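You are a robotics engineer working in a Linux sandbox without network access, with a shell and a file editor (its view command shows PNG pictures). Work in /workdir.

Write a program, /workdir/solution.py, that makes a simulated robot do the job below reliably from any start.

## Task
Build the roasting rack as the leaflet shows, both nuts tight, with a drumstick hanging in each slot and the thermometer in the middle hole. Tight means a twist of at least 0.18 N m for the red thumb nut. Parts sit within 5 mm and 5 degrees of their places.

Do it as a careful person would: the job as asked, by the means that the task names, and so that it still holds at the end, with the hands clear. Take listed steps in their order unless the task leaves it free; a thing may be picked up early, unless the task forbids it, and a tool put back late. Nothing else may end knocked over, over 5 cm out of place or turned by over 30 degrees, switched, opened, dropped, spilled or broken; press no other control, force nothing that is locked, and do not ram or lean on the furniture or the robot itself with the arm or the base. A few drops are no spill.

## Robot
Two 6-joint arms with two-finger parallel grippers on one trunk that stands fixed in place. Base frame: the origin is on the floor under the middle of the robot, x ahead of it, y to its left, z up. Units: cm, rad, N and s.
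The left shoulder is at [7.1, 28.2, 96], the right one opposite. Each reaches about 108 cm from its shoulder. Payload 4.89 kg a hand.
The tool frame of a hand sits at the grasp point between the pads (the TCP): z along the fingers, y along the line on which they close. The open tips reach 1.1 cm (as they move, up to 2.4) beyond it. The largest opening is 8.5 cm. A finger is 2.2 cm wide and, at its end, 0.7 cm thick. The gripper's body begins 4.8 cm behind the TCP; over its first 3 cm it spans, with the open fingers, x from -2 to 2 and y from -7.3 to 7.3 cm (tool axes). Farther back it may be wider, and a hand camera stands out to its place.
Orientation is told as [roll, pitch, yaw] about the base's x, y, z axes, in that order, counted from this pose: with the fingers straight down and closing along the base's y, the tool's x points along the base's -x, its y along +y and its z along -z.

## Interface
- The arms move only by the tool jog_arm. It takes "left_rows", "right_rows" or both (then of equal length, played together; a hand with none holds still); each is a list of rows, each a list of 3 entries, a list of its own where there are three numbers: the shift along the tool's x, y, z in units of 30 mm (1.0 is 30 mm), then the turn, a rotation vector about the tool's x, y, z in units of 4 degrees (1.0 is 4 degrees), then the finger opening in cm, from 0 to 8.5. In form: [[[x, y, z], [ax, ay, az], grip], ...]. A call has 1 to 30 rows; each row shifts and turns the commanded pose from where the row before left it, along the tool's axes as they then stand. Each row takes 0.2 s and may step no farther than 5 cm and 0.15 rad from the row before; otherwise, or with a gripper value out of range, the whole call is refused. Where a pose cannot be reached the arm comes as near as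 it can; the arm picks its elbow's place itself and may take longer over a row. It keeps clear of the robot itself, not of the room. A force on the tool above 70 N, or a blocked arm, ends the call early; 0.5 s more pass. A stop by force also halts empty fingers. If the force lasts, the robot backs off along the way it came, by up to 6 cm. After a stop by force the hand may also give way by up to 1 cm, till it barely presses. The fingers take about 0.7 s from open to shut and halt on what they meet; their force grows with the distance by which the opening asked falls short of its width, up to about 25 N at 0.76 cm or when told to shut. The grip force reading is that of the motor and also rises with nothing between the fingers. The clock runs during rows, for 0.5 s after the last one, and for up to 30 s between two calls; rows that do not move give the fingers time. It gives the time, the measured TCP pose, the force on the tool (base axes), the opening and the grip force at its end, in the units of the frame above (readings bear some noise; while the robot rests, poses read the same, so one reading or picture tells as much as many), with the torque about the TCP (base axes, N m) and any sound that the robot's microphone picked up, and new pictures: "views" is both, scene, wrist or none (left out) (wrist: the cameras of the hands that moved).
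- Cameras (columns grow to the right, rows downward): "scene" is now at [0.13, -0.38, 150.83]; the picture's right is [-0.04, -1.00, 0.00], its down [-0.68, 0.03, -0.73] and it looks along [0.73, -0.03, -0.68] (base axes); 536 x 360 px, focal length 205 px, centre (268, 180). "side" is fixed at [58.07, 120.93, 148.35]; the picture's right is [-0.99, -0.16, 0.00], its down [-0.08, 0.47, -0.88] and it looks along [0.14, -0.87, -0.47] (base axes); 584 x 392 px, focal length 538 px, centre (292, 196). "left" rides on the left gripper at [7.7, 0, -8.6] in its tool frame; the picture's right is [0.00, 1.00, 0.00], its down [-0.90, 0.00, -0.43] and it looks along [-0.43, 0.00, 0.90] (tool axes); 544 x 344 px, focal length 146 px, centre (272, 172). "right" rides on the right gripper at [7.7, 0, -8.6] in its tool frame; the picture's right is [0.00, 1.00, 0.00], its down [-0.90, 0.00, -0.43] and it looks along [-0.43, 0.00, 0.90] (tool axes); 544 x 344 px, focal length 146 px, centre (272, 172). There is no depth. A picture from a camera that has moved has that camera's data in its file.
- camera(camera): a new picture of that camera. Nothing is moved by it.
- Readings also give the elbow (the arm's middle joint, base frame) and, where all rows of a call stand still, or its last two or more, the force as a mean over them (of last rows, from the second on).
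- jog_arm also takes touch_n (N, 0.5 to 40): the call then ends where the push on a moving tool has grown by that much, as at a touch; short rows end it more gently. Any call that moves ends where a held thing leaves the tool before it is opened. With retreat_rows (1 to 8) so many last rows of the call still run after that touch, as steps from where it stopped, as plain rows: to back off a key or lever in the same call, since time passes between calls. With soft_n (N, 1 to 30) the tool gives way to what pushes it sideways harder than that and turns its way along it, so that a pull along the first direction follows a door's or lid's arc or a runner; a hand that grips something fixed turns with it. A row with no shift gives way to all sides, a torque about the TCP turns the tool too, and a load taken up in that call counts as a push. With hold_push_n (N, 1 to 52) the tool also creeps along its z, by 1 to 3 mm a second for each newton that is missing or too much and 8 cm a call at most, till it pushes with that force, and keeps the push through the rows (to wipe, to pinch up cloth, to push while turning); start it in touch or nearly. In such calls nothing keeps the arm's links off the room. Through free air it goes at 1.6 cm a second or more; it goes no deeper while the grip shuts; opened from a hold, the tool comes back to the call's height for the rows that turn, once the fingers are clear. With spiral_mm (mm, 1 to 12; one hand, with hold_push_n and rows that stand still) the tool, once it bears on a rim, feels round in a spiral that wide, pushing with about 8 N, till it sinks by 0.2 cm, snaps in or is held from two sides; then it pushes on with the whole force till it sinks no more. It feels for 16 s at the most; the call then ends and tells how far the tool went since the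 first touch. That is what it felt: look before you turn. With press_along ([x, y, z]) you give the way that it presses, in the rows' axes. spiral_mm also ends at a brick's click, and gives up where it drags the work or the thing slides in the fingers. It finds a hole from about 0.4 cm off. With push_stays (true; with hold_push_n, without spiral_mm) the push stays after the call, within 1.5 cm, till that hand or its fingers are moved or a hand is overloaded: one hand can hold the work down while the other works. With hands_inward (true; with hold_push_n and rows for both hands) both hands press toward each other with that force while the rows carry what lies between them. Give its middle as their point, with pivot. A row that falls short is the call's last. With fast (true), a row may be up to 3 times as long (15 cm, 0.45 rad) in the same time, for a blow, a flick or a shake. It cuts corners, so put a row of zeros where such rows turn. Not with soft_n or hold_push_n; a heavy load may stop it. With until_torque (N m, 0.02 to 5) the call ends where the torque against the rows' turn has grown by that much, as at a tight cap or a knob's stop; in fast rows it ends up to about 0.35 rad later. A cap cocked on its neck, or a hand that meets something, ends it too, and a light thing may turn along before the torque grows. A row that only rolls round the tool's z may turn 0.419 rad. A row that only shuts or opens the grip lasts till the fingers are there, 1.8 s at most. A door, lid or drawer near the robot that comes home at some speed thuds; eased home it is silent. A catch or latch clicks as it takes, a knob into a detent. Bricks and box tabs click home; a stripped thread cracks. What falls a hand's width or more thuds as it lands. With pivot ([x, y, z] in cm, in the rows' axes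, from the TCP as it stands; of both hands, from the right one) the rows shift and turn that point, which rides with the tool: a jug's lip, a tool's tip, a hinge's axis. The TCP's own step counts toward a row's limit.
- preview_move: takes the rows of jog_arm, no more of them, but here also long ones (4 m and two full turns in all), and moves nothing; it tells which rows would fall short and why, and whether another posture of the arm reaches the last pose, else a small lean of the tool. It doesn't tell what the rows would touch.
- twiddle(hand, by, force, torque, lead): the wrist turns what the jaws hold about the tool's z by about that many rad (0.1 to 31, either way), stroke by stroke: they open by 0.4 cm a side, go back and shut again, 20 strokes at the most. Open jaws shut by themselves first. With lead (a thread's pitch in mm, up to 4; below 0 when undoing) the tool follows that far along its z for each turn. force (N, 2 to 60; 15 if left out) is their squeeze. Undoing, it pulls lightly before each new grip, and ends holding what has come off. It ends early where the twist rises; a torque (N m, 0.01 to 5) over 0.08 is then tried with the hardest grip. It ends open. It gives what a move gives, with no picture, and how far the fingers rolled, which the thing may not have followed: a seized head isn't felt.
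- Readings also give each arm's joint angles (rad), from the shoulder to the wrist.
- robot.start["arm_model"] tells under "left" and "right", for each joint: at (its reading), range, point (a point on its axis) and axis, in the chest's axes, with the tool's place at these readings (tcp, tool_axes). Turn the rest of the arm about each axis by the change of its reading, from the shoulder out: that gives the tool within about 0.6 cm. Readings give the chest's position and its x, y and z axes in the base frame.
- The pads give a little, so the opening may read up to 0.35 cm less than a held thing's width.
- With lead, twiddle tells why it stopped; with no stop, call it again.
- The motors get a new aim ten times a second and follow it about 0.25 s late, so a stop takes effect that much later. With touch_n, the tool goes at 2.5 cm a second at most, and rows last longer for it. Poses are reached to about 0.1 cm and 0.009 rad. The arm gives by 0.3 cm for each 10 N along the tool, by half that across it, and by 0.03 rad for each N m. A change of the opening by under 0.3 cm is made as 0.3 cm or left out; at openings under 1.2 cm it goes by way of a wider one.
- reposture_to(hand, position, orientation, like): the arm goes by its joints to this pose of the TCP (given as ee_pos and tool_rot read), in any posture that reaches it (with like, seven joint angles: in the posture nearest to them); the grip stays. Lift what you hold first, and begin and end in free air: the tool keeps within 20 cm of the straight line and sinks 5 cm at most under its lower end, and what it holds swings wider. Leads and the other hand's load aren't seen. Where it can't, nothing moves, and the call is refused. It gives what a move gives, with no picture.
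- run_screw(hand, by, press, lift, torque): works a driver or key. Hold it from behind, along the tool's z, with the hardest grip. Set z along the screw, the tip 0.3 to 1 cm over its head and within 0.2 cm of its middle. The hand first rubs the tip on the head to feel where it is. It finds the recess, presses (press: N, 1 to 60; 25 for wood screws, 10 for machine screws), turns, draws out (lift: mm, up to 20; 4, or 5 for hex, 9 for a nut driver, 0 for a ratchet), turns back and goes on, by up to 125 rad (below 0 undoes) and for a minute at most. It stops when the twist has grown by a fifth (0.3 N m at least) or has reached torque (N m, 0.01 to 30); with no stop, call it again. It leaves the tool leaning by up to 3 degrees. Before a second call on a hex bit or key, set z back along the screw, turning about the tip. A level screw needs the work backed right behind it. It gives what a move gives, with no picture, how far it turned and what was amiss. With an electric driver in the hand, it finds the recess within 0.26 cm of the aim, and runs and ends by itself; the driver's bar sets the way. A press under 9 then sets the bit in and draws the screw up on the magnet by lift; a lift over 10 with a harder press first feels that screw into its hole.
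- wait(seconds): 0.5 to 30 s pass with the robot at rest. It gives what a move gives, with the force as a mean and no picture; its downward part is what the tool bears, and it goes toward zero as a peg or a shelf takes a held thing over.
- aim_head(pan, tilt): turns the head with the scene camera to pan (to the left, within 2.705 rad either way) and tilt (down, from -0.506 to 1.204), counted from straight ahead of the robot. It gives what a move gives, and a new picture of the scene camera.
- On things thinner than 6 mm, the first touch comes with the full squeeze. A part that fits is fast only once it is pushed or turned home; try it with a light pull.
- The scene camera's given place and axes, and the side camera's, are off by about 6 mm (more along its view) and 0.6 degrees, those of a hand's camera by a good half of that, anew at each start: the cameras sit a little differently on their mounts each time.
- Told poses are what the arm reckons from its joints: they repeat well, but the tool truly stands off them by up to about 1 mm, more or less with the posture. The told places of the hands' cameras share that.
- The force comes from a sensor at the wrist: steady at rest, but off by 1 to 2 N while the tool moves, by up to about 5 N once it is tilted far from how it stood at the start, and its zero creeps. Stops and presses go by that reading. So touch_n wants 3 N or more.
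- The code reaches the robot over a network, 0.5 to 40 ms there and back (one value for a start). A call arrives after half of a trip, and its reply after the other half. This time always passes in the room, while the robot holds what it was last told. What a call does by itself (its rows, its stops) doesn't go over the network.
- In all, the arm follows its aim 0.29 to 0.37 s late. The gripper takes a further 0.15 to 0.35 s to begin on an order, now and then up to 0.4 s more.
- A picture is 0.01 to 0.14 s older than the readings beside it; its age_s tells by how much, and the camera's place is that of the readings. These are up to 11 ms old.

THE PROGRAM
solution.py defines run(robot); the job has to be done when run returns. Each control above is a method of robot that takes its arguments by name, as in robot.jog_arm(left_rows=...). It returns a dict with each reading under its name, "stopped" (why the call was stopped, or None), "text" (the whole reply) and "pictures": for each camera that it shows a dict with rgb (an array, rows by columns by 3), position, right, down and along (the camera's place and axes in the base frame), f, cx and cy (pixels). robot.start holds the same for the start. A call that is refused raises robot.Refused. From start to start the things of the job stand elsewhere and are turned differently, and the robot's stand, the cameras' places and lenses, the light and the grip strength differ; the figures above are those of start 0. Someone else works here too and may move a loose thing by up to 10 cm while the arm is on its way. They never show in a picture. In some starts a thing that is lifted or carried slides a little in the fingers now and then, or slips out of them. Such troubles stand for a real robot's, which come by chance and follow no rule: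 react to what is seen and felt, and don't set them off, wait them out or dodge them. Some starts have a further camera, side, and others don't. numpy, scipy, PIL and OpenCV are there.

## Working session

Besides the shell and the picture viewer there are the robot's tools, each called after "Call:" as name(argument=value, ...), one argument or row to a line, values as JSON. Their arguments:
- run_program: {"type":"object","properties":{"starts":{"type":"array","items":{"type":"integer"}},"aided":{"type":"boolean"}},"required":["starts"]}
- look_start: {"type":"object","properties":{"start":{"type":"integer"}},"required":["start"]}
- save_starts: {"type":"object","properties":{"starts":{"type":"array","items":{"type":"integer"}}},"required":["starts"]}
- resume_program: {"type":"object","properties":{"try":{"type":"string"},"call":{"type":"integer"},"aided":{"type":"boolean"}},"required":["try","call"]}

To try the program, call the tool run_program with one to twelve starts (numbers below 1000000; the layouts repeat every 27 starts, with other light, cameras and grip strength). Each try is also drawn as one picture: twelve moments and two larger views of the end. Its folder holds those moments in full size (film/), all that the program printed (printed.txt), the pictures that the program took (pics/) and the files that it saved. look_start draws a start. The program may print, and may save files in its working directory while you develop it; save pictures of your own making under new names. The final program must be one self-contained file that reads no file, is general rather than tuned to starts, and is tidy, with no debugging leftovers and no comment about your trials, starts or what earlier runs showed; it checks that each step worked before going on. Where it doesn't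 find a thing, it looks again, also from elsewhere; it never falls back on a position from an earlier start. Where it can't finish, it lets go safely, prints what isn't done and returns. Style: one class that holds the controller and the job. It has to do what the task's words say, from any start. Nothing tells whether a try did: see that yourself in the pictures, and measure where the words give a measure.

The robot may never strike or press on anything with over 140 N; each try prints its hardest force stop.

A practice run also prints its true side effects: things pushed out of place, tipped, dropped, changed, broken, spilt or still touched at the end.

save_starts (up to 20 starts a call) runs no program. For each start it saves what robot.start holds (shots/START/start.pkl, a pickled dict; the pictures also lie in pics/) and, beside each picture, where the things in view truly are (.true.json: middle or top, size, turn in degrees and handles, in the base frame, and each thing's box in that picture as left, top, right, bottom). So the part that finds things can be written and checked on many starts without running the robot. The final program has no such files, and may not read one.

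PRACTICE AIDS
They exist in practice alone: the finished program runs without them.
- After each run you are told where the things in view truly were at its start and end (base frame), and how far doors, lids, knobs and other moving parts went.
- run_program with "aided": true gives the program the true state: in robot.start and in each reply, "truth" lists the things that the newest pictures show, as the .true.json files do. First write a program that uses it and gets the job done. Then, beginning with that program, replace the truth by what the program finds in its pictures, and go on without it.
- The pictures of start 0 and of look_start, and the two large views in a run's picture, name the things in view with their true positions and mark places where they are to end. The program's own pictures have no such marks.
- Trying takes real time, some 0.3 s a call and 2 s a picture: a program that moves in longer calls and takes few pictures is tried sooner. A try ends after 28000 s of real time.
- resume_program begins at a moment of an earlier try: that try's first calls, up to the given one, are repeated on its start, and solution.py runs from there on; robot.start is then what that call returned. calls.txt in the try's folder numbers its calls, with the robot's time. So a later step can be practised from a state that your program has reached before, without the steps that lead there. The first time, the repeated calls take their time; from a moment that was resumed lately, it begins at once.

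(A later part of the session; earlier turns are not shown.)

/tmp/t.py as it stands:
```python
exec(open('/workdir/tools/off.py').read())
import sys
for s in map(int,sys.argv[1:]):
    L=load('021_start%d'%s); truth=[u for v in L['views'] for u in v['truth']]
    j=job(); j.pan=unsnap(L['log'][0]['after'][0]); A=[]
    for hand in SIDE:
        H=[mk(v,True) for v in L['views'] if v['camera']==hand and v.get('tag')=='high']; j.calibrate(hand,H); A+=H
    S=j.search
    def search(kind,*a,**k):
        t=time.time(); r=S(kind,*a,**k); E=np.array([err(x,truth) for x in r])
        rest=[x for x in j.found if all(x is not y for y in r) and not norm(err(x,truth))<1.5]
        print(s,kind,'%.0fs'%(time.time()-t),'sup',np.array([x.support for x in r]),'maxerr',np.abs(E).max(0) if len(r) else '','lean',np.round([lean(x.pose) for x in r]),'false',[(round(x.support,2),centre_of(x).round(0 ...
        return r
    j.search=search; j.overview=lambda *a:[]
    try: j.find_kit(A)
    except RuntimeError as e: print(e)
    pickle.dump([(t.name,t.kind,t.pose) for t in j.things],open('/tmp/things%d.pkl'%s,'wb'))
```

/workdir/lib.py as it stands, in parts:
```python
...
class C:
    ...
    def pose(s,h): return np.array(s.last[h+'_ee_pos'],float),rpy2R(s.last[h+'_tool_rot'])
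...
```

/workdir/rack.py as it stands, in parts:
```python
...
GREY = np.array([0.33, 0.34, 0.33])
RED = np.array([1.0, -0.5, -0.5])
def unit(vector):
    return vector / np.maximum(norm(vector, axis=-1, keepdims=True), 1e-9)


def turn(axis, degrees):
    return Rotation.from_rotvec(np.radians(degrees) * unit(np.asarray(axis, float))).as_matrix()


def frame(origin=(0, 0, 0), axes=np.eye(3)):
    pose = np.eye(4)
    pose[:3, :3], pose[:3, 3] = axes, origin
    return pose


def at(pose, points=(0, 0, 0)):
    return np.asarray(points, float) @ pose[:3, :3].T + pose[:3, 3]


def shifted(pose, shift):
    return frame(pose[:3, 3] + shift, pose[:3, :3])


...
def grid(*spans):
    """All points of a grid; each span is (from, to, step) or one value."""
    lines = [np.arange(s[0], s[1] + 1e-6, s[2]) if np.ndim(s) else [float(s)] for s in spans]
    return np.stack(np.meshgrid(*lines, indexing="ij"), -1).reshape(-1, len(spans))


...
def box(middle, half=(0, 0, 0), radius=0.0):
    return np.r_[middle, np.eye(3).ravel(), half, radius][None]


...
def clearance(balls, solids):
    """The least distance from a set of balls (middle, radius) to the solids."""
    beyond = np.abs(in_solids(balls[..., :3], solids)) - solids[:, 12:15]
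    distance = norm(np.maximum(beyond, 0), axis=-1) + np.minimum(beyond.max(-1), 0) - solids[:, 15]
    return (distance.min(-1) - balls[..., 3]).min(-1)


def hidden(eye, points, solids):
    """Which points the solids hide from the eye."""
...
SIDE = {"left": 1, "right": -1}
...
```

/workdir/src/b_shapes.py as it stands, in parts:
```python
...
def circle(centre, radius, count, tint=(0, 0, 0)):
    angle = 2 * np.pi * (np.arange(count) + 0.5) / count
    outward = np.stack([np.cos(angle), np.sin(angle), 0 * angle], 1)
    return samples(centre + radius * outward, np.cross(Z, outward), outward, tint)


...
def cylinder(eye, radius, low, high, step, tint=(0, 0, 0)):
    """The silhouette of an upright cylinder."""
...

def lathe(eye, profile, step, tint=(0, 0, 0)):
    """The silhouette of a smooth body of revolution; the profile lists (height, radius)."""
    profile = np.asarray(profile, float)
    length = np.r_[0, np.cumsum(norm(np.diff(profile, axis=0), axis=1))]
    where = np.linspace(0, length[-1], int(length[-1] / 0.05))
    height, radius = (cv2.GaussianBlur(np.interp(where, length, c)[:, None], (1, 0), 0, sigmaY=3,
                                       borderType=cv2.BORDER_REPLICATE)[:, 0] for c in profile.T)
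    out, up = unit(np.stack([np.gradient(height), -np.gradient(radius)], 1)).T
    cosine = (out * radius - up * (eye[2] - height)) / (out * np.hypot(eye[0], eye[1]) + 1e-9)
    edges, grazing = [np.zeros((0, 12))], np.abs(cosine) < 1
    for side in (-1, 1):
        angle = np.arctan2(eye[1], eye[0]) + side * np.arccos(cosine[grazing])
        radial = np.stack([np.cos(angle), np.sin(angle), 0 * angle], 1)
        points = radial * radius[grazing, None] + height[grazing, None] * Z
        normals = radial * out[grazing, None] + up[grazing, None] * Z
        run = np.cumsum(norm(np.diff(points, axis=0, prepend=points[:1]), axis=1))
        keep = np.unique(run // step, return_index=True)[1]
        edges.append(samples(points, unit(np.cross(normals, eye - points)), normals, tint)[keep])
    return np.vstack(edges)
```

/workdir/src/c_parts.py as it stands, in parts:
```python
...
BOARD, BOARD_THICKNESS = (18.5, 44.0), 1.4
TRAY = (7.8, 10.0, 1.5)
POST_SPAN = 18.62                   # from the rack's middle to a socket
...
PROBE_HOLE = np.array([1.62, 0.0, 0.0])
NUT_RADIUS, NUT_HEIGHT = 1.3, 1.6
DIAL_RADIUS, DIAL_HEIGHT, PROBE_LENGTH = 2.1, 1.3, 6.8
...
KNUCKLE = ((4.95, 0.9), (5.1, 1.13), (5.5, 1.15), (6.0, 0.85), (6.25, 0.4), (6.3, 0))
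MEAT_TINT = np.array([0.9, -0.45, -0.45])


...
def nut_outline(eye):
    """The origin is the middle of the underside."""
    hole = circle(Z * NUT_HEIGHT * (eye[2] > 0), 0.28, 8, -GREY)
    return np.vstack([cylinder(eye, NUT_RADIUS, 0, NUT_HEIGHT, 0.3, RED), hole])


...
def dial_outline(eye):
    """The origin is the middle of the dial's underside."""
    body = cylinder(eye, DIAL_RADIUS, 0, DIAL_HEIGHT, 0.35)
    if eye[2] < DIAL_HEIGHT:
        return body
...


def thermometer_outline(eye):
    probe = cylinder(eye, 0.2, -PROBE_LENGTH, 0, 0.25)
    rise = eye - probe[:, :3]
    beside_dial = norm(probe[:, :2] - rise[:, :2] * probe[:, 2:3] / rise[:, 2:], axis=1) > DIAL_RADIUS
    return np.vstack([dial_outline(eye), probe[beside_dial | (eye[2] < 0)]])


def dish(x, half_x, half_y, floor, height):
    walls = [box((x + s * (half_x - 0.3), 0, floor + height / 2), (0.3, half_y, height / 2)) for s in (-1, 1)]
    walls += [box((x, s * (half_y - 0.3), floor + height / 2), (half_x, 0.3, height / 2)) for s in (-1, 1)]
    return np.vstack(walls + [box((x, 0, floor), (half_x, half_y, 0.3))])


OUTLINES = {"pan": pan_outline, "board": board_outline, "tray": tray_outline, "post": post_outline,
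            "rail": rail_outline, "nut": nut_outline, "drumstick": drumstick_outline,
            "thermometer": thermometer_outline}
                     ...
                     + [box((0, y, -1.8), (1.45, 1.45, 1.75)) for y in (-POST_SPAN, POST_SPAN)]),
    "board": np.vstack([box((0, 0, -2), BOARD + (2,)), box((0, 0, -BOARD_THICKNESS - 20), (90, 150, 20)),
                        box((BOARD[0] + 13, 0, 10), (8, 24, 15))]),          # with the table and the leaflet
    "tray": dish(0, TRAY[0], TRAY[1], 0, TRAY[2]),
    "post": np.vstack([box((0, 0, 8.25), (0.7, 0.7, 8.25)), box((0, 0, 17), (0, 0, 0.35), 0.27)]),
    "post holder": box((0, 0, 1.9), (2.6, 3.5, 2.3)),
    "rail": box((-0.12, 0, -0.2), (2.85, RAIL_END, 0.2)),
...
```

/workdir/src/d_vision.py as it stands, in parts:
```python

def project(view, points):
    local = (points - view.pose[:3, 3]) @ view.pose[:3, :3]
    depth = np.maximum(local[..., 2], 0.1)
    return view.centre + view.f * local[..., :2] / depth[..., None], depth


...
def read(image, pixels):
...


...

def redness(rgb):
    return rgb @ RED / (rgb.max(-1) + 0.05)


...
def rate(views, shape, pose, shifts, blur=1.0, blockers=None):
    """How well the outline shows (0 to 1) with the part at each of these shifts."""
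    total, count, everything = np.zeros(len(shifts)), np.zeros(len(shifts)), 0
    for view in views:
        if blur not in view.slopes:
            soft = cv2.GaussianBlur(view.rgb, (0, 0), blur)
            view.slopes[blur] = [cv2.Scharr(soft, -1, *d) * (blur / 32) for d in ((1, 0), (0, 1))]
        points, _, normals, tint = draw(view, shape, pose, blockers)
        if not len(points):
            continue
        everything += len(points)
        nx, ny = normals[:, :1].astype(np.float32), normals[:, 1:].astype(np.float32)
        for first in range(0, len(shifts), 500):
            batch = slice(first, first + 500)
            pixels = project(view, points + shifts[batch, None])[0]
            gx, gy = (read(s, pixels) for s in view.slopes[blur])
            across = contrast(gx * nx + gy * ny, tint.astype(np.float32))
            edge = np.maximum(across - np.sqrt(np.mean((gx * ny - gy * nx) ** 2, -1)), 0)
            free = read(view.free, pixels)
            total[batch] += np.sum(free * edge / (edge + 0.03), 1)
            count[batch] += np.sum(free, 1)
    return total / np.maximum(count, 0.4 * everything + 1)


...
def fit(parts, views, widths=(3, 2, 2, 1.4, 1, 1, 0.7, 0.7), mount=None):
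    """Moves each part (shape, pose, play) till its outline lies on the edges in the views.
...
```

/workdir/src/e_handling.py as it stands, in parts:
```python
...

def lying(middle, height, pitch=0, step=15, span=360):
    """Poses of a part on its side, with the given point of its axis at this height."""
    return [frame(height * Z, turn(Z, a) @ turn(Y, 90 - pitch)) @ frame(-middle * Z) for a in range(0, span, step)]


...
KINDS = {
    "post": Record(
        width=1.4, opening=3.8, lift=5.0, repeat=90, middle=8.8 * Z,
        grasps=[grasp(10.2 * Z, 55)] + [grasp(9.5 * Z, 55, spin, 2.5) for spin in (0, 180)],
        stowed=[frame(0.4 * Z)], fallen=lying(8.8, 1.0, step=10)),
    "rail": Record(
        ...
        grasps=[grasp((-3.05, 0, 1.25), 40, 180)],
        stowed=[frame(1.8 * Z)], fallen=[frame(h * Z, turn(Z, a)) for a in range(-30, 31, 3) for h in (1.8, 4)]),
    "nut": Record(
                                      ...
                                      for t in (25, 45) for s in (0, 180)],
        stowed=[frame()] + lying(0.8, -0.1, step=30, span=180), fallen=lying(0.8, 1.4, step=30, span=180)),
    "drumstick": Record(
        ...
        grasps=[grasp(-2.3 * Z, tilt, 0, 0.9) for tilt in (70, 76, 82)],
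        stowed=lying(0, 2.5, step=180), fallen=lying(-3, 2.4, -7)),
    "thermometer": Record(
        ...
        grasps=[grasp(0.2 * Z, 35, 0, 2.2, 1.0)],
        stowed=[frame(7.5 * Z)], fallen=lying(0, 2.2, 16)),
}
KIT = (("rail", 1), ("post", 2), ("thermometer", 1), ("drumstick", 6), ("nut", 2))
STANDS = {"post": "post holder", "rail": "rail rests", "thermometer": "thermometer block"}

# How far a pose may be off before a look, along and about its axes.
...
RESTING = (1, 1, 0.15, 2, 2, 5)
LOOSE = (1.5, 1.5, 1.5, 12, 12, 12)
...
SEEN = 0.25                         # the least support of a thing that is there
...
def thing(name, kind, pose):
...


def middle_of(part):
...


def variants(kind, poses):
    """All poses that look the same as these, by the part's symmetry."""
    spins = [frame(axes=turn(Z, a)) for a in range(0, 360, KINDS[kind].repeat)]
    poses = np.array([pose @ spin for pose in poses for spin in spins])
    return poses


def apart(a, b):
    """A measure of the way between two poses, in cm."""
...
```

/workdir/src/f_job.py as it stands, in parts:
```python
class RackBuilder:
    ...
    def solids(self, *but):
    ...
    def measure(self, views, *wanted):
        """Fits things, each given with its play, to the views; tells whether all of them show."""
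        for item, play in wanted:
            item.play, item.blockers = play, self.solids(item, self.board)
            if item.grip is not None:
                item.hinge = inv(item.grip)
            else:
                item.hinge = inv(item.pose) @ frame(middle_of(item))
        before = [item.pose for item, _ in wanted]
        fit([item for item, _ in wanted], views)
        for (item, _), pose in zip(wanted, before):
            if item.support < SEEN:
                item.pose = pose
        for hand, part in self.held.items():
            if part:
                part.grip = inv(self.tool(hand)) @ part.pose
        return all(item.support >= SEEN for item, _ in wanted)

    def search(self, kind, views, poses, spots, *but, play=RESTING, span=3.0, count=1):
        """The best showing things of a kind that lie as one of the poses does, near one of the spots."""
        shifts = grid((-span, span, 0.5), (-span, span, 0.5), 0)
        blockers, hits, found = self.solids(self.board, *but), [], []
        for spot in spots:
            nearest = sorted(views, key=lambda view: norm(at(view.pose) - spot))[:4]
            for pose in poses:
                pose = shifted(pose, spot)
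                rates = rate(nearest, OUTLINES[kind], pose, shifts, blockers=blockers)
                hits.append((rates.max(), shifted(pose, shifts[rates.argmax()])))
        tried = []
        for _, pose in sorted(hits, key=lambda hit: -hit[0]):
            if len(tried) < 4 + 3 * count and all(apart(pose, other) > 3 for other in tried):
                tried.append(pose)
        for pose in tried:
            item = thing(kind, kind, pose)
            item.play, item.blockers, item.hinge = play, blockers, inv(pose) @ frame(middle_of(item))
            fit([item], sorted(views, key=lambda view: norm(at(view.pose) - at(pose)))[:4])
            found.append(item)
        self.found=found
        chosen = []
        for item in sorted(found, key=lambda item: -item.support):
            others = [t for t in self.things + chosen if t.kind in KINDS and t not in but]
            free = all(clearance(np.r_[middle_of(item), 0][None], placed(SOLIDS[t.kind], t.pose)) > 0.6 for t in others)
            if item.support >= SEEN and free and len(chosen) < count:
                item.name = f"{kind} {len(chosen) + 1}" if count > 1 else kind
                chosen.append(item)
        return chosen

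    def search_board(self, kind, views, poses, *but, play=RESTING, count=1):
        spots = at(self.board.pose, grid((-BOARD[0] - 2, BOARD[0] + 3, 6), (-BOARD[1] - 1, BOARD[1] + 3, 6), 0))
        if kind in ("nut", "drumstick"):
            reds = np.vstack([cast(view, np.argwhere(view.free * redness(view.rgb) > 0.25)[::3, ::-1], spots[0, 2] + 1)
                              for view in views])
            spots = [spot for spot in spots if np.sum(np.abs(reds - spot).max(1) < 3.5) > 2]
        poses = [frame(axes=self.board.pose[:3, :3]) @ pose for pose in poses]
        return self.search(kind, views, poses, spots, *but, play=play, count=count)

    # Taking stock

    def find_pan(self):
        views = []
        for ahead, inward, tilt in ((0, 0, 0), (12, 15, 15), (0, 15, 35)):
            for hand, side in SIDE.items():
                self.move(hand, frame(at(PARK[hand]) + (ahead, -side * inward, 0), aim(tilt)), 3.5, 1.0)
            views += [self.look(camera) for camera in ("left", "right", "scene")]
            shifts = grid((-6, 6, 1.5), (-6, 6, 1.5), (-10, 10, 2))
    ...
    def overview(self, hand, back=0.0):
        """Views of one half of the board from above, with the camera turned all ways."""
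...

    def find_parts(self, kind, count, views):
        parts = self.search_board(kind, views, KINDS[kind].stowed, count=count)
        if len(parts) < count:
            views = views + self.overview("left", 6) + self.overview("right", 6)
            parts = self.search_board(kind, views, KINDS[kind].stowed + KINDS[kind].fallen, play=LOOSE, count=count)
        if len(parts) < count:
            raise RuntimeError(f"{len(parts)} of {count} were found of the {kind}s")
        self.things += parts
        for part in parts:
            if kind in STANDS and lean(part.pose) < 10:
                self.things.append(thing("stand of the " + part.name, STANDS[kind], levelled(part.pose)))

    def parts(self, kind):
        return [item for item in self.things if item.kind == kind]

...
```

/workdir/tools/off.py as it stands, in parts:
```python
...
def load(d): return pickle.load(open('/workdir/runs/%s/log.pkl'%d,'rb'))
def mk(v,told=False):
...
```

View /workdir/v/a.png

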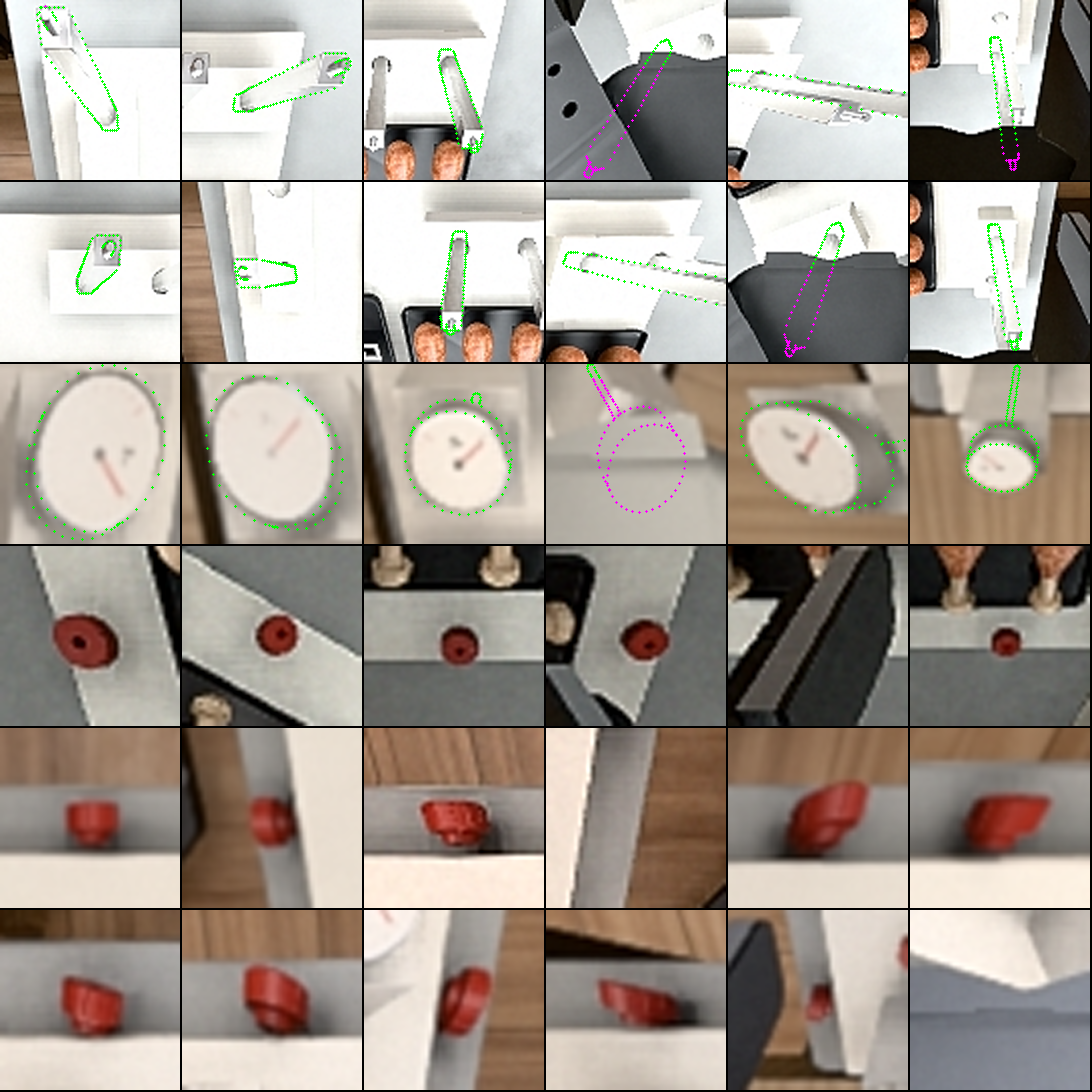

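```bash
cd /workdir; python - <<'E'
p='src/b_shapes.py'; s=open(p).read()
s=s.replace('''def lathe(''','''def beside(eye, outline, radius, height):
    """The samples that show beside a level disc."""
    way = eye - outline[:, :3]
    return outline[norm(outline[:, :2] + way[:, :2] * (height - outline[:, 2:3]) / way[:, 2:], axis=1) > radius]


def lathe(''')
open(p,'w').write(s)
p='src/c_parts.py'; s=open(p).read()
s=s.replace("NUT_RADIUS, NUT_HEIGHT = 1.3, 1.6","NUT_RADIUS, NUT_HEIGHT, COLLAR_RADIUS, COLLAR_HEIGHT = 1.3, 1.6, 0.85, 0.6")
s=s.replace('''    hole = circle(Z * NUT_HEIGHT * (eye[2] > 0), 0.28, 8, -GREY)
    return np.vstack([cylinder(eye, NUT_RADIUS, 0, NUT_HEIGHT, 0.3, RED), hole])
''','''    disc = cylinder(eye, NUT_RADIUS, COLLAR_HEIGHT, NUT_HEIGHT, 0.3, RED)
    collar = cylinder(eye, COLLAR_RADIUS, 0, COLLAR_HEIGHT, 0.3, RED)
    outlines = [beside(eye, disc, COLLAR_RADIUS, 0), beside(eye, collar, NUT_RADIUS, COLLAR_HEIGHT)]
    if abs(unit(eye)[2]) > 0.5:
        outlines.append(circle(Z * NUT_HEIGHT * (eye[2] > 0), 0.28, 8, -GREY))
    return np.vstack(outlines)
''')
a=s.index("    rise = eye - probe"); b=s.index("def dish")
s=s[:a]+"    return np.vstack([dial_outline(eye), probe if eye[2] < 0 else beside(eye, probe, DIAL_RADIUS, 0)])\n\n\n"+s[b:]
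open(p,'w').write(s)
p='src/d_vision.py'; s=open(p).read()
s=s.replace("edge = np.maximum(across - np.sqrt(np.mean((gx * ny - gy * nx) ** 2, -1)), 0)","edge = np.maximum(across - KA * np.sqrt(np.mean((gx * ny - gy * nx) ** 2, -1)) - K0, 0)")
s=s.replace("edge / (edge + 0.03)","edge / (edge + KS)")
s=s.replace("def project(","KA,K0,KS=1,0,.03\ndef project(")
open(p,'w').write(s)
E
cat > /tmp/t3.py <<'E'
exec(open('/workdir/tools/off.py').read())
import sys
M=pickle.load(open('/tmp/M21.pkl','rb'))
XY={5:(89.5,-4),22:(84.5,11),26:(89.5,11),18:(84.5,1),1:(89.5,1),6:(84.5,11),10:(84.5,-4),12:(84.5,6)}
sets=[(1,0,.03),(2,0,.012),(3,0,.006),(3,0.001,.004),(5,0,.004)]
for s in map(int,sys.argv[1:]):
    L=load('021_start%d'%s); V=[mk(v,True) for v in L['views'] if v.get('tag')=='high']
    for v in V: v.pose=v.pose@M[s,v.camera]
    X0,Y0=XY[s]
    for kind,z,tr in (('post',75.8,[(X0-14,Y0+31.5),(X0-14,Y0+38.5)]),('thermometer',82.9,[(X0-14,Y0-38.5)])):
        out=[]
        for KA,K0,KS in sets:
            sh=grid((-3,2.6,.5),(-3,2.6,.5),0); P=[];R=[]
            for spot in grid((-17,17,6),(-42.2,43,6),0)+(X0,Y0,z):
                near=sorted(V,key=lambda v:norm(at(v.pose)-spot))[:7]
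                R.append(rate(near,OUTLINES[kind],frame(spot),sh)); P.append(sh+spot)
            R=np.concatenate(R);P=np.vstack(P); D=np.array([norm(P[:,:2]-t,axis=1) for t in tr])
            out.append('%s/%.2f'%(','.join('%.2f'%R[d<1].max() for d in D),R[D.min(0)>3].max()))
        print(s,kind,*out,sep='  ')
E
(python /tmp/t3.py 5 18 1 > /tmp/o1 &  python /tmp/t3.py 22 26 10 > /tmp/o2; wait); cat /tmp/o1 /tmp/o2
```

```text
5  post  0.21,0.21/0.33  0.21,0.23/0.36  0.20,0.22/0.37  0.21,0.23/0.38  0.15,0.18/0.32
5  thermometer  0.34/0.31  0.38/0.27  0.38/0.23  0.40/0.24  0.28/0.18
18  post  0.28,0.22/0.31  0.30,0.23/0.35  0.28,0.23/0.36  0.30,0.23/0.38  0.21,0.18/0.32
18  thermometer  0.32/0.32  0.37/0.27  0.36/0.25  0.38/0.26  0.28/0.18
1  post  0.34,0.28/0.31  0.35,0.30/0.36  0.31,0.28/0.36  0.33,0.29/0.37  0.24,0.20/0.32
1  thermometer  0.31/0.30  0.36/0.26  0.35/0.25  0.37/0.26  0.26/0.19
22  post  0.34,0.25/0.30  0.34,0.26/0.35  0.31,0.24/0.35  0.33,0.25/0.37  0.21,0.16/0.28
22  thermometer  0.35/0.30  0.39/0.25  0.38/0.23  0.40/0.24  0.28/0.17
26  post  0.29,0.27/0.29  0.31,0.28/0.31  0.29,0.27/0.31  0.30,0.28/0.32  0.21,0.21/0.27
26  thermometer  0.33/0.30  0.38/0.26  0.37/0.24  0.39/0.25  0.29/0.20
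10  post  0.27,0.26/0.30  0.27,0.27/0.34  0.25,0.26/0.34  0.26,0.27/0.36  0.19,0.19/0.29
10  thermometer  0.31/0.31  0.34/0.29  0.33/0.26  0.35/0.27  0.25/0.22
```

```bash
cd /workdir; python - <<'E'
p='src/d_vision.py'; s=open(p).read()
s=s.replace("KA,K0,KS=1,0,.03\n","").replace("KA *","2.5 *").replace("- K0","- 0.001").replace("edge + KS","edge + 0.008")
s=s.replace('''def redness(rgb):
    return rgb @ RED / (rgb.max(-1) + 0.05)
''','''def coloured(view, points, hue):
    """Which points show in this hue, and which show at all."""
    pixels, depth = project(view, points)
    colour, free = read(view.rgb, pixels), (read(view.free, pixels) > 0.9) & (depth > 2)
    return free & (colour @ hue > colour.max(-1) + 0.05), free
''')
open(p,'w').write(s)
p='src/c_parts.py'; s=open(p).read()
s=s.replace('''    "board": np.vstack([box((0, 0, -2), BOARD + (2,)), box((0, 0, -BOARD_THICKNESS - 20), (90, 150, 20)),
                        box((BOARD[0] + 13, 0, 10), (8, 24, 15))]),          # with the table and the leaflet
''','''    "board": np.vstack([box((0, 0, -2), BOARD + (2,)), box((0, 0, -BOARD_THICKNESS - 20), (90, 150, 20)),
                        box((BOARD[0] + 13, 0, 10), (8, 24, 15)),            # with the table and the leaflet
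                        box(POST_HOLES.mean(0) + 1.9 * Z, (2.6, 6.8, 2.3)), box(PROBE_REST - 3.8 * Z, (2.5, 2.5, 3.7)),
                        *(box(RAIL_REST + (0, y, -1.1), (3, 0.6, 0.6)) for y in (-10.5, 10.5))]),
''')
import re
s=re.sub(r'    "(post holder|rail rests|thermometer block)":.*\n','',s)
s=s.replace('''TRAY = (7.8''','''POST_HOLES = np.array([(-12.5, 31.5, 0.4), (-12.5, 38.5, 0.4)])      # the board's stands for the parts
PROBE_REST, RAIL_REST = np.array([-12.5, -38.5, 7.5]), np.array([14.1, 0, 1.8])
TRAY = (7.8''')
s=s.replace("MEAT_TINT = np.array([0.9, -0.45, -0.45])\n","").replace("MEAT_TINT","RED")
open(p,'w').write(s)
p='src/e_handling.py'; s=open(p).read()
s=s.replace("stowed=[frame(0.4 * Z)]","stands=POST_HOLES, hue=None, stowed=[frame()]")
s=s.replace("stowed=[frame(1.8 * Z)], ","stands=[RAIL_REST], hue=None, stowed=[frame()],\n        ")
s=s.replace("stowed=[frame(7.5 * Z)]","stands=[PROBE_REST], hue=None, stowed=[frame()]")
s=s.replace("stowed=[frame()] + lying(0.8, -0.1, step=30, span=180), fallen=lying(0.8, 1.4, step=30, span=180)","stands=None, hue=(2.1, -4.5, 2.4), stowed=[frame()] + lying(0.8, -0.1, step=30),\n        fallen=[frame(1.6 * Z, turn(Y, 180))] + lying(0.8, 1.4, step=30)")
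s=s.replace("stowed=lying(0, 2.5, step=180)","stands=None, hue=(3.0, -1.0, -2.0), stowed=lying(0, 2.5, step=180)")
s=s.replace('STANDS = {"post": "post holder", "rail": "rail rests", "thermometer": "thermometer block"}\n','')
s=s.replace("step=15, span=360","step=15").replace("range(0, span, step)","range(0, 360, step)")
open(p,'w').write(s)
p='src/f_job.py'; s=open(p).read()
a=s.index('    def search(');b=s.index('    # Taking stock')
s=s[:a]+'''    def search(self, kind, views, poses, spots, *but, play=RESTING, span=3.0, count=1):
        """The best showing things of a kind that lie as one of the poses does, near one of the spots."""
        shifts = grid((-span, span, 0.4), (-span, span, 0.4), 0)
        blockers, hits, tried, found = self.solids(*but), [], [], []
        for spot in spots:
            for pose in poses:
                pose = shifted(pose, spot)
                rates = rate(nearest(views, spot), OUTLINES[kind], pose, shifts, blockers=blockers)
                hits.append((rates.max(), shifted(pose, shifts[rates.argmax()])))
        for _, pose in sorted(hits, key=lambda hit: -hit[0]):
            item = thing(kind, kind, pose)
            if len(tried) < 6 + 3 * count and all(apart(pose, other) > 3 for other in tried):
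                if kind not in KINDS or is_plausible(item, views, blockers):
                    tried.append(pose)
                    item.play, item.blockers, item.hinge = play, blockers, inv(pose) @ frame(middle_of(item))
                    fit([item], nearest(views, at(pose)))
                    found.append(item)
        self.found=found
        chosen = []
        for item in sorted(found, key=lambda item: -item.support):
            taken = any(norm(middle_of(item) - middle_of(other)) < (12 if kind == "tray" else 2.4) for other in chosen)
            if item.support >= SEEN and not taken and len(chosen) < count:
                item.name = f"{kind} {len(chosen) + 1}" if count > 1 else kind
                chosen.append(item)
        return chosen

    def search_board(self, kind, views, poses, *but, spots=None, **options):
        """A search at the given spots of the board, or all over and around it."""
        if spots is None:
            spots = grid((-BOARD[0] - 2, BOARD[0] + 3, 6), (-BOARD[1] - 1, BOARD[1] + 3, 6), 0)
        spots = at(self.board.pose, spots)
        if kind in KINDS and KINDS[kind].hue:
            points = spots[:, None] + grid((-3, 3, 1), (-3, 3, 1), (0, 2, 1))
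            votes = sum(coloured(view, points, KINDS[kind].hue)[0].astype(int) for view in views)
            spots = spots[votes.max(1) >= 2]
        poses = [frame(axes=self.board.pose[:3, :3]) @ pose for pose in poses]
        return self.search(kind, views, poses, spots, *but, **options)

'''+s[b:]
a=s.index('    def find_parts(');b=s.index('    def parts(')
s=s[:a]+'''    def find_parts(self, kind, count, views):
        how = KINDS[kind]
        parts = self.search_board(kind, views, how.stowed, spots=how.stands, count=count)
        if len(parts) < count:
            views = views + self.overview("left", 6) + self.overview("right", 6)
            parts = self.search_board(kind, views, how.stowed, spots=how.stands, count=count)
        if len(parts) < count:
            parts = self.search_board(kind, views, how.stowed + how.fallen, play=LOOSE, count=count)
        if len(parts) < count:
            raise RuntimeError(f"{len(parts)} of {count} were found of the {kind}s")
        self.things += parts

'''+s[b:]
s=s.replace("self.solids(item, self.board)","self.solids(item)")
open(p,'w').write(s)
p='src/e_handling.py'; s=open(p).read()
s=s.replace('''def variants(''','''def nearest(views, point):
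    return sorted(views, key=lambda view: norm(at(view.pose) - point))[:6]


def is_plausible(part, views, solids):
    """Whether a part could be where it seems: clear of other things, and of its own colour."""
    if clearance(np.r_[middle_of(part), 0][None], solids) < 0.3:
        return False
    if not KINDS[part.kind].hue:
        return True
    points = middle_of(part) + 0.5 * np.vstack([np.eye(3), -np.eye(3)])
    views = [view for view in nearest(views, points[0]) if not hidden(at(view.pose), points, solids).any()]
    tinted, free = np.sum([np.zeros((2, 6))] + [coloured(view, points, KINDS[part.kind].hue) for view in views], (0, 2))
    return tinted > 0.5 * free


def variants(''')
open(p,'w').write(s)
E
sed -i "s/(round(x.support,2),/(round(float(x.support),2),/" /tmp/t.py
(python /tmp/t.py 5 18 1 6 > /tmp/o1 &  python /tmp/t.py 22 26 10 12 > /tmp/o2; wait); cat /tmp/o1 /tmp/o2 | grep -v 'board\|tray' | sort -k2,2 -s
```

```text
5 drumstick 5s sup [0.68 0.67 0.65 0.65 0.63 0.6 ] maxerr [0.11 0.11 0.07] lean [88. 88. 87. 89. 90. 89.] false [(0.3, [87.0, 36.0, 78.0])]
18 drumstick 5s sup [0.6  0.59 0.59 0.58 0.58 0.54] maxerr [0.23 0.12 0.19] lean [88. 89. 89. 89. 87. 89.] false [(0.28, [81.0, 41.0, 78.0])]
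1 drumstick 5s sup [0.59 0.58 0.56 0.52 0.51 0.46] maxerr [0.1  0.21 0.07] lean [88. 88. 87. 90. 89. 88.] false [(0.25, [86.0, 41.0, 78.0])]
6 drumstick 5s sup [0.62 0.62 0.59 0.58 0.56 0.56] maxerr [0.1  0.15 0.22] lean [90. 90. 88. 88. 89. 87.] false [(0.28, [81.0, -23.0, 78.0])]
22 drumstick 5s sup [0.71 0.69 0.67 0.57 0.57 0.53] maxerr [0.11 0.11 0.07] lean [89. 89. 88. 90. 89. 88.] false [(0.31, [82.0, 44.0, 78.0])]
26 drumstick 4s sup [0.62 0.62 0.61 0.6  0.6  0.56] maxerr [0.12 0.05 0.15] lean [89. 88. 90. 88. 90. 89.] false [(0.28, [87.0, 51.0, 78.0])]
10 drumstick 5s sup [0.6  0.59 0.56 0.56 0.55 0.53] maxerr [0.07 0.09 0.15] lean [90. 90. 87. 88. 89. 88.] false [(0.26, [82.0, 30.0, 78.0])]
12 drumstick 5s sup [0.62 0.62 0.6  0.6  0.6  0.57] maxerr [0.11 0.08 0.17] lean [89. 88. 90. 90. 88. 89.] false [(0.28, [81.0, 40.0, 78.0])]
5 nut 1s sup [0.39] maxerr [0.25 0.02 0.14] lean [3.] false []
5 nut 1s sup [0.39] maxerr [0.25 0.02 0.14] lean [3.] false []
5 nut 2s sup [0.44] maxerr [0.16 0.06 0.33] lean [31.] false []
18 nut 2s sup [0.39] maxerr [0.18 0.09 0.03] lean [92.] false []
18 nut 2s sup [0.39] maxerr [0.18 0.09 0.03] lean [92.] false []
18 nut 3s sup [0.39] maxerr [0.18 0.09 0.03] lean [92.] false []
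1 nut 1s sup [] maxerr  lean [] false []
1 nut 1s sup [] maxerr  lean [] false []
1 nut 1s sup [] maxerr  lean [] false []
6 nut 1s sup [0.44 0.4 ] maxerr [0.04 0.17 0.21] lean [3. 3.] false []
22 nut 2s sup [0.38 0.35] maxerr [0.09 0.08 0.42] lean [89.  3.] false []
26 nut 1s sup [0.53 0.5 ] maxerr [0.01 0.04 0.18] lean [2. 1.] false []
10 nut 0s sup [0.38] maxerr [0.   0.05 0.17] lean [6.] false []
10 nut 0s sup [0.38] maxerr [0.   0.05 0.17] lean [6.] false []
10 nut 1s sup [0.42] maxerr [0.08 0.15 0.36] lean [99.] false []
12 nut 1s sup [] maxerr  lean [] false []
12 nut 1s sup [] maxerr  lean [] false []
12 nut 2s sup [0.45] maxerr [0.03 0.02 0.09] lean [173.] false []
1 of 2 were found of the nuts
1 of 2 were found of the nuts
0 of 2 were found of the nuts
1 of 2 were found of the nuts
1 of 2 were found of the nuts
5 post 0s sup [0.41 0.4 ] maxerr [0.11 0.08 0.14] lean [0. 1.] false []
18 post 0s sup [0.41 0.34] maxerr [0.23 0.1  0.16] lean [0. 1.] false []
1 post 0s sup [0.5  0.41] maxerr [0.09 0.11 0.22] lean [0. 0.] false []
6 post 0s sup [0.45 0.38] maxerr [0.09 0.1  0.14] lean [0. 0.] false []
22 post 0s sup [0.55 0.46] maxerr [0.07 0.05 0.2 ] lean [0. 1.] false []
26 post 0s sup [0.57 0.45] maxerr [0.04 0.1  0.15] lean [0. 0.] false []
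10 post 0s sup [0.44 0.37] maxerr [0.08 0.14 0.44] lean [0. 0.] false []
12 post 0s sup [0.51 0.47] maxerr [0.06 0.08 0.27] lean [0. 0.] false []
5 rail 0s sup [0.6] maxerr [0.12 0.09 0.06] lean [3.] false []
18 rail 0s sup [0.47] maxerr [0.13 0.09 0.05] lean [2.] false []
1 rail 0s sup [0.53] maxerr [0.01 0.08 0.04] lean [1.] false []
6 rail 0s sup [0.45] maxerr [0.19 0.02 0.06] lean [1.] false []
22 rail 0s sup [0.57] maxerr [0.07 0.03 0.01] lean [1.] false []
26 rail 0s sup [0.55] maxerr [0.11 0.   0.05] lean [2.] false []
10 rail 0s sup [0.51] maxerr [0.07 0.1  0.  ] lean [1.] false []
12 rail 0s sup [0.51] maxerr [0.12 0.02 0.02] lean [0.] false []
5 thermometer 0s sup [0.52] maxerr [0.12 0.08 0.02] lean [4.] false []
18 thermometer 0s sup [0.47] maxerr [0.2  0.07 0.01] lean [4.] false []
1 thermometer 0s sup [0.39] maxerr [0.11 0.06 0.23] lean [3.] false []
6 thermometer 0s sup [0.51] maxerr [0.07 0.11 0.08] lean [3.] false []
22 thermometer 0s sup [0.43] maxerr [0.2  0.01 0.26] lean [5.] false []
26 thermometer 0s sup [0.52] maxerr [0.1  0.13 0.13] lean [3.] false []
10 thermometer 0s sup [0.51] maxerr [0.23 0.1  0.16] lean [4.] false []
12 thermometer 0s sup [0.53] maxerr [0.22 0.17 0.1 ] lean [5.] false []
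```

```bash
cd /workdir; cat > /tmp/t4.py <<'E'
exec(open('/workdir/tools/off.py').read())
M=pickle.load(open('/tmp/M21.pkl','rb'))
for s in (1,5,6,10,12,18,22,26):
    L=load('021_start%d'%s); V=[mk(v,True) for v in L['views'] if v.get('tag')=='high']; truth=[u for v in L['views'] for u in v['truth']]
    for v in V: v.pose=v.pose@M[s,v.camera]
    for cam in SIDE:
      out=''
      for name,off in (('nut',(.6,0,.6)),('drum',(-3,0,1))):
        C=[]
        for c in {tuple(u['centre']) for u in truth if name in u['name']}:
            for v in V:
                q=project(v,np.add(c,off)+grid((-.3,.3,.3),(-.3,.3,.3),0))[0]
                if v.camera==cam and read(v.free,q).min()>.9: C+=list(read(v.rgb,q))
        C=np.array(C); C=C[C@RED>.25*C.max(1)]; m=C.max(1)+.05
        out+=' %s %s hue %s sat %s'%(name,np.median(C,0),np.percentile((C[:,1]-C[:,2])/(C[:,0]-C[:,2]),[10,50,90]),np.percentile(C@RED/m,[10,50,90]))
      print(s,cam[0],out)
E
python /tmp/t4.py
```

```text
1 l  nut [0.61 0.26 0.21] hue [0.09 0.11 0.12] sat [0.44 0.57 0.61] drum [0.66 0.41 0.28] hue [0.31 0.33 0.35] sat [0.41 0.45 0.48]
1 r  nut [0.61 0.31 0.28] hue [0.08 0.1  0.11] sat [0.42 0.48 0.67] drum [0.72 0.45 0.31] hue [0.32 0.34 0.35] sat [0.42 0.46 0.48]
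5 l  nut [0.51 0.19 0.16] hue [0.07 0.1  0.12] sat [0.39 0.59 0.68] drum [0.95 0.63 0.47] hue [0.3  0.33 0.35] sat [0.31 0.4  0.43]
5 r  nut [0.46 0.17 0.14] hue [0.06 0.08 0.11] sat [0.48 0.59 0.73] drum [0.69 0.43 0.31] hue [0.31 0.33 0.35] sat [0.37 0.42 0.47]
6 l  nut [0.51 0.2  0.18] hue [0.02 0.05 0.09] sat [0.43 0.57 0.71] drum [0.68 0.44 0.35] hue [0.19 0.28 0.31] sat [0.33 0.39 0.42]
6 r  nut [0.5  0.18 0.18] hue [-0.05  0.04  0.07] sat [0.43 0.55 0.68] drum [0.73 0.45 0.34] hue [0.26 0.3  0.32] sat [0.39 0.43 0.47]
10 l  nut [0.7  0.34 0.28] hue [0.13 0.15 0.17] sat [0.45 0.51 0.62] drum [0.72 0.45 0.31] hue [0.31 0.35 0.36] sat [0.42 0.45 0.47]
10 r  nut [0.59 0.28 0.23] hue [0.13 0.15 0.19] sat [0.38 0.5  0.67] drum [0.73 0.44 0.29] hue [0.34 0.35 0.36] sat [0.41 0.47 0.5 ]
12 l  nut [0.55 0.25 0.22] hue [0.05 0.07 0.09] sat [0.44 0.51 0.64] drum [0.63 0.38 0.25] hue [0.34 0.35 0.36] sat [0.43 0.47 0.51]
12 r  nut [0.54 0.24 0.23] hue [0.01 0.04 0.1 ] sat [0.38 0.53 0.7 ] drum [0.71 0.45 0.31] hue [0.33 0.35 0.36] sat [0.4  0.44 0.47]
18 l  nut [0.65 0.28 0.25] hue [0.07 0.1  0.1 ] sat [0.4  0.54 0.63] drum [0.87 0.56 0.42] hue [0.28 0.31 0.33] sat [0.38 0.42 0.44]
18 r  nut [0.57 0.25 0.22] hue [0.07 0.09 0.13] sat [0.44 0.52 0.66] drum [0.74 0.44 0.31] hue [0.3  0.31 0.32] sat [0.42 0.45 0.49]
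22 l  nut [0.61 0.23 0.19] hue [0.09 0.11 0.14] sat [0.48 0.62 0.7 ] drum [0.78 0.45 0.3 ] hue [0.28 0.31 0.32] sat [0.45 0.49 0.52]
22 r  nut [0.54 0.2  0.17] hue [0.08 0.1  0.12] sat [0.47 0.59 0.66] drum [0.73 0.43 0.29] hue [0.31 0.32 0.33] sat [0.43 0.47 0.5 ]
26 l  nut [0.63 0.31 0.31] hue [-0.02 -0.    0.04] sat [0.38 0.46 0.59] drum [0.66 0.41 0.3 ] hue [0.27 0.31 0.33] sat [0.39 0.44 0.47]
26 r  nut [0.56 0.16 0.14] hue [0.05 0.06 0.08] sat [0.6  0.67 0.72] drum [0.77 0.48 0.36] hue [0.26 0.29 0.31] sat [0.38 0.43 0.47]
```

```bash
cd /workdir; python - <<'E'
p='src/d_vision.py'; s=open(p).read()
s=s.replace('''    """Which points show in this hue, and which show at all."""''','''    """Which points show in this range of hue (0 is red, 1 yellow), and which show at all."""''')
s=s.replace('''    return free & (colour @ hue > colour.max(-1) + 0.05), free
''','''    red, green, blue = np.moveaxis(colour, -1, 0)
    yellow = (green - blue) / np.maximum(red - blue, 0.01)
    return free & (colour @ RED > 0.25 * (red + 0.05)) & (hue[0] < yellow) & (yellow < hue[1]), free
''')
open(p,'w').write(s)
p='src/e_handling.py'; s=open(p).read()
s=s.replace("hue=(2.1, -4.5, 2.4)","hue=(-0.2, 0.21)").replace("hue=(3.0, -1.0, -2.0)","hue=(0.18, 0.5)")
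open(p,'w').write(s)
E
(python /tmp/t.py 5 18 1 6 > /tmp/o1 &  python /tmp/t.py 22 26 10 12 > /tmp/o2; wait); cat /tmp/o1 /tmp/o2 | grep  'nut\|Error\|found'
```

```text
5 nut 3s sup [0.55 0.39] maxerr [0.25 0.04 0.14] lean [2. 3.] false []
18 nut 4s sup [0.44 0.39] maxerr [0.18 0.09 0.15] lean [ 5. 92.] false []
1 nut 3s sup [0.38 0.33] maxerr [0.05 0.06 0.25] lean [5. 6.] false []
6 nut 5s sup [0.44 0.4 ] maxerr [0.04 0.17 0.21] lean [3. 3.] false []
22 nut 5s sup [0.38 0.35] maxerr [0.09 0.08 0.42] lean [89.  3.] false []
26 nut 4s sup [0.53 0.5 ] maxerr [0.01 0.04 0.18] lean [2. 1.] false []
10 nut 3s sup [0.43 0.38] maxerr [0.07 0.05 0.17] lean [4. 6.] false []
12 nut 3s sup [0.5  0.45] maxerr [0.02 0.1  0.24] lean [4. 0.] false []
```

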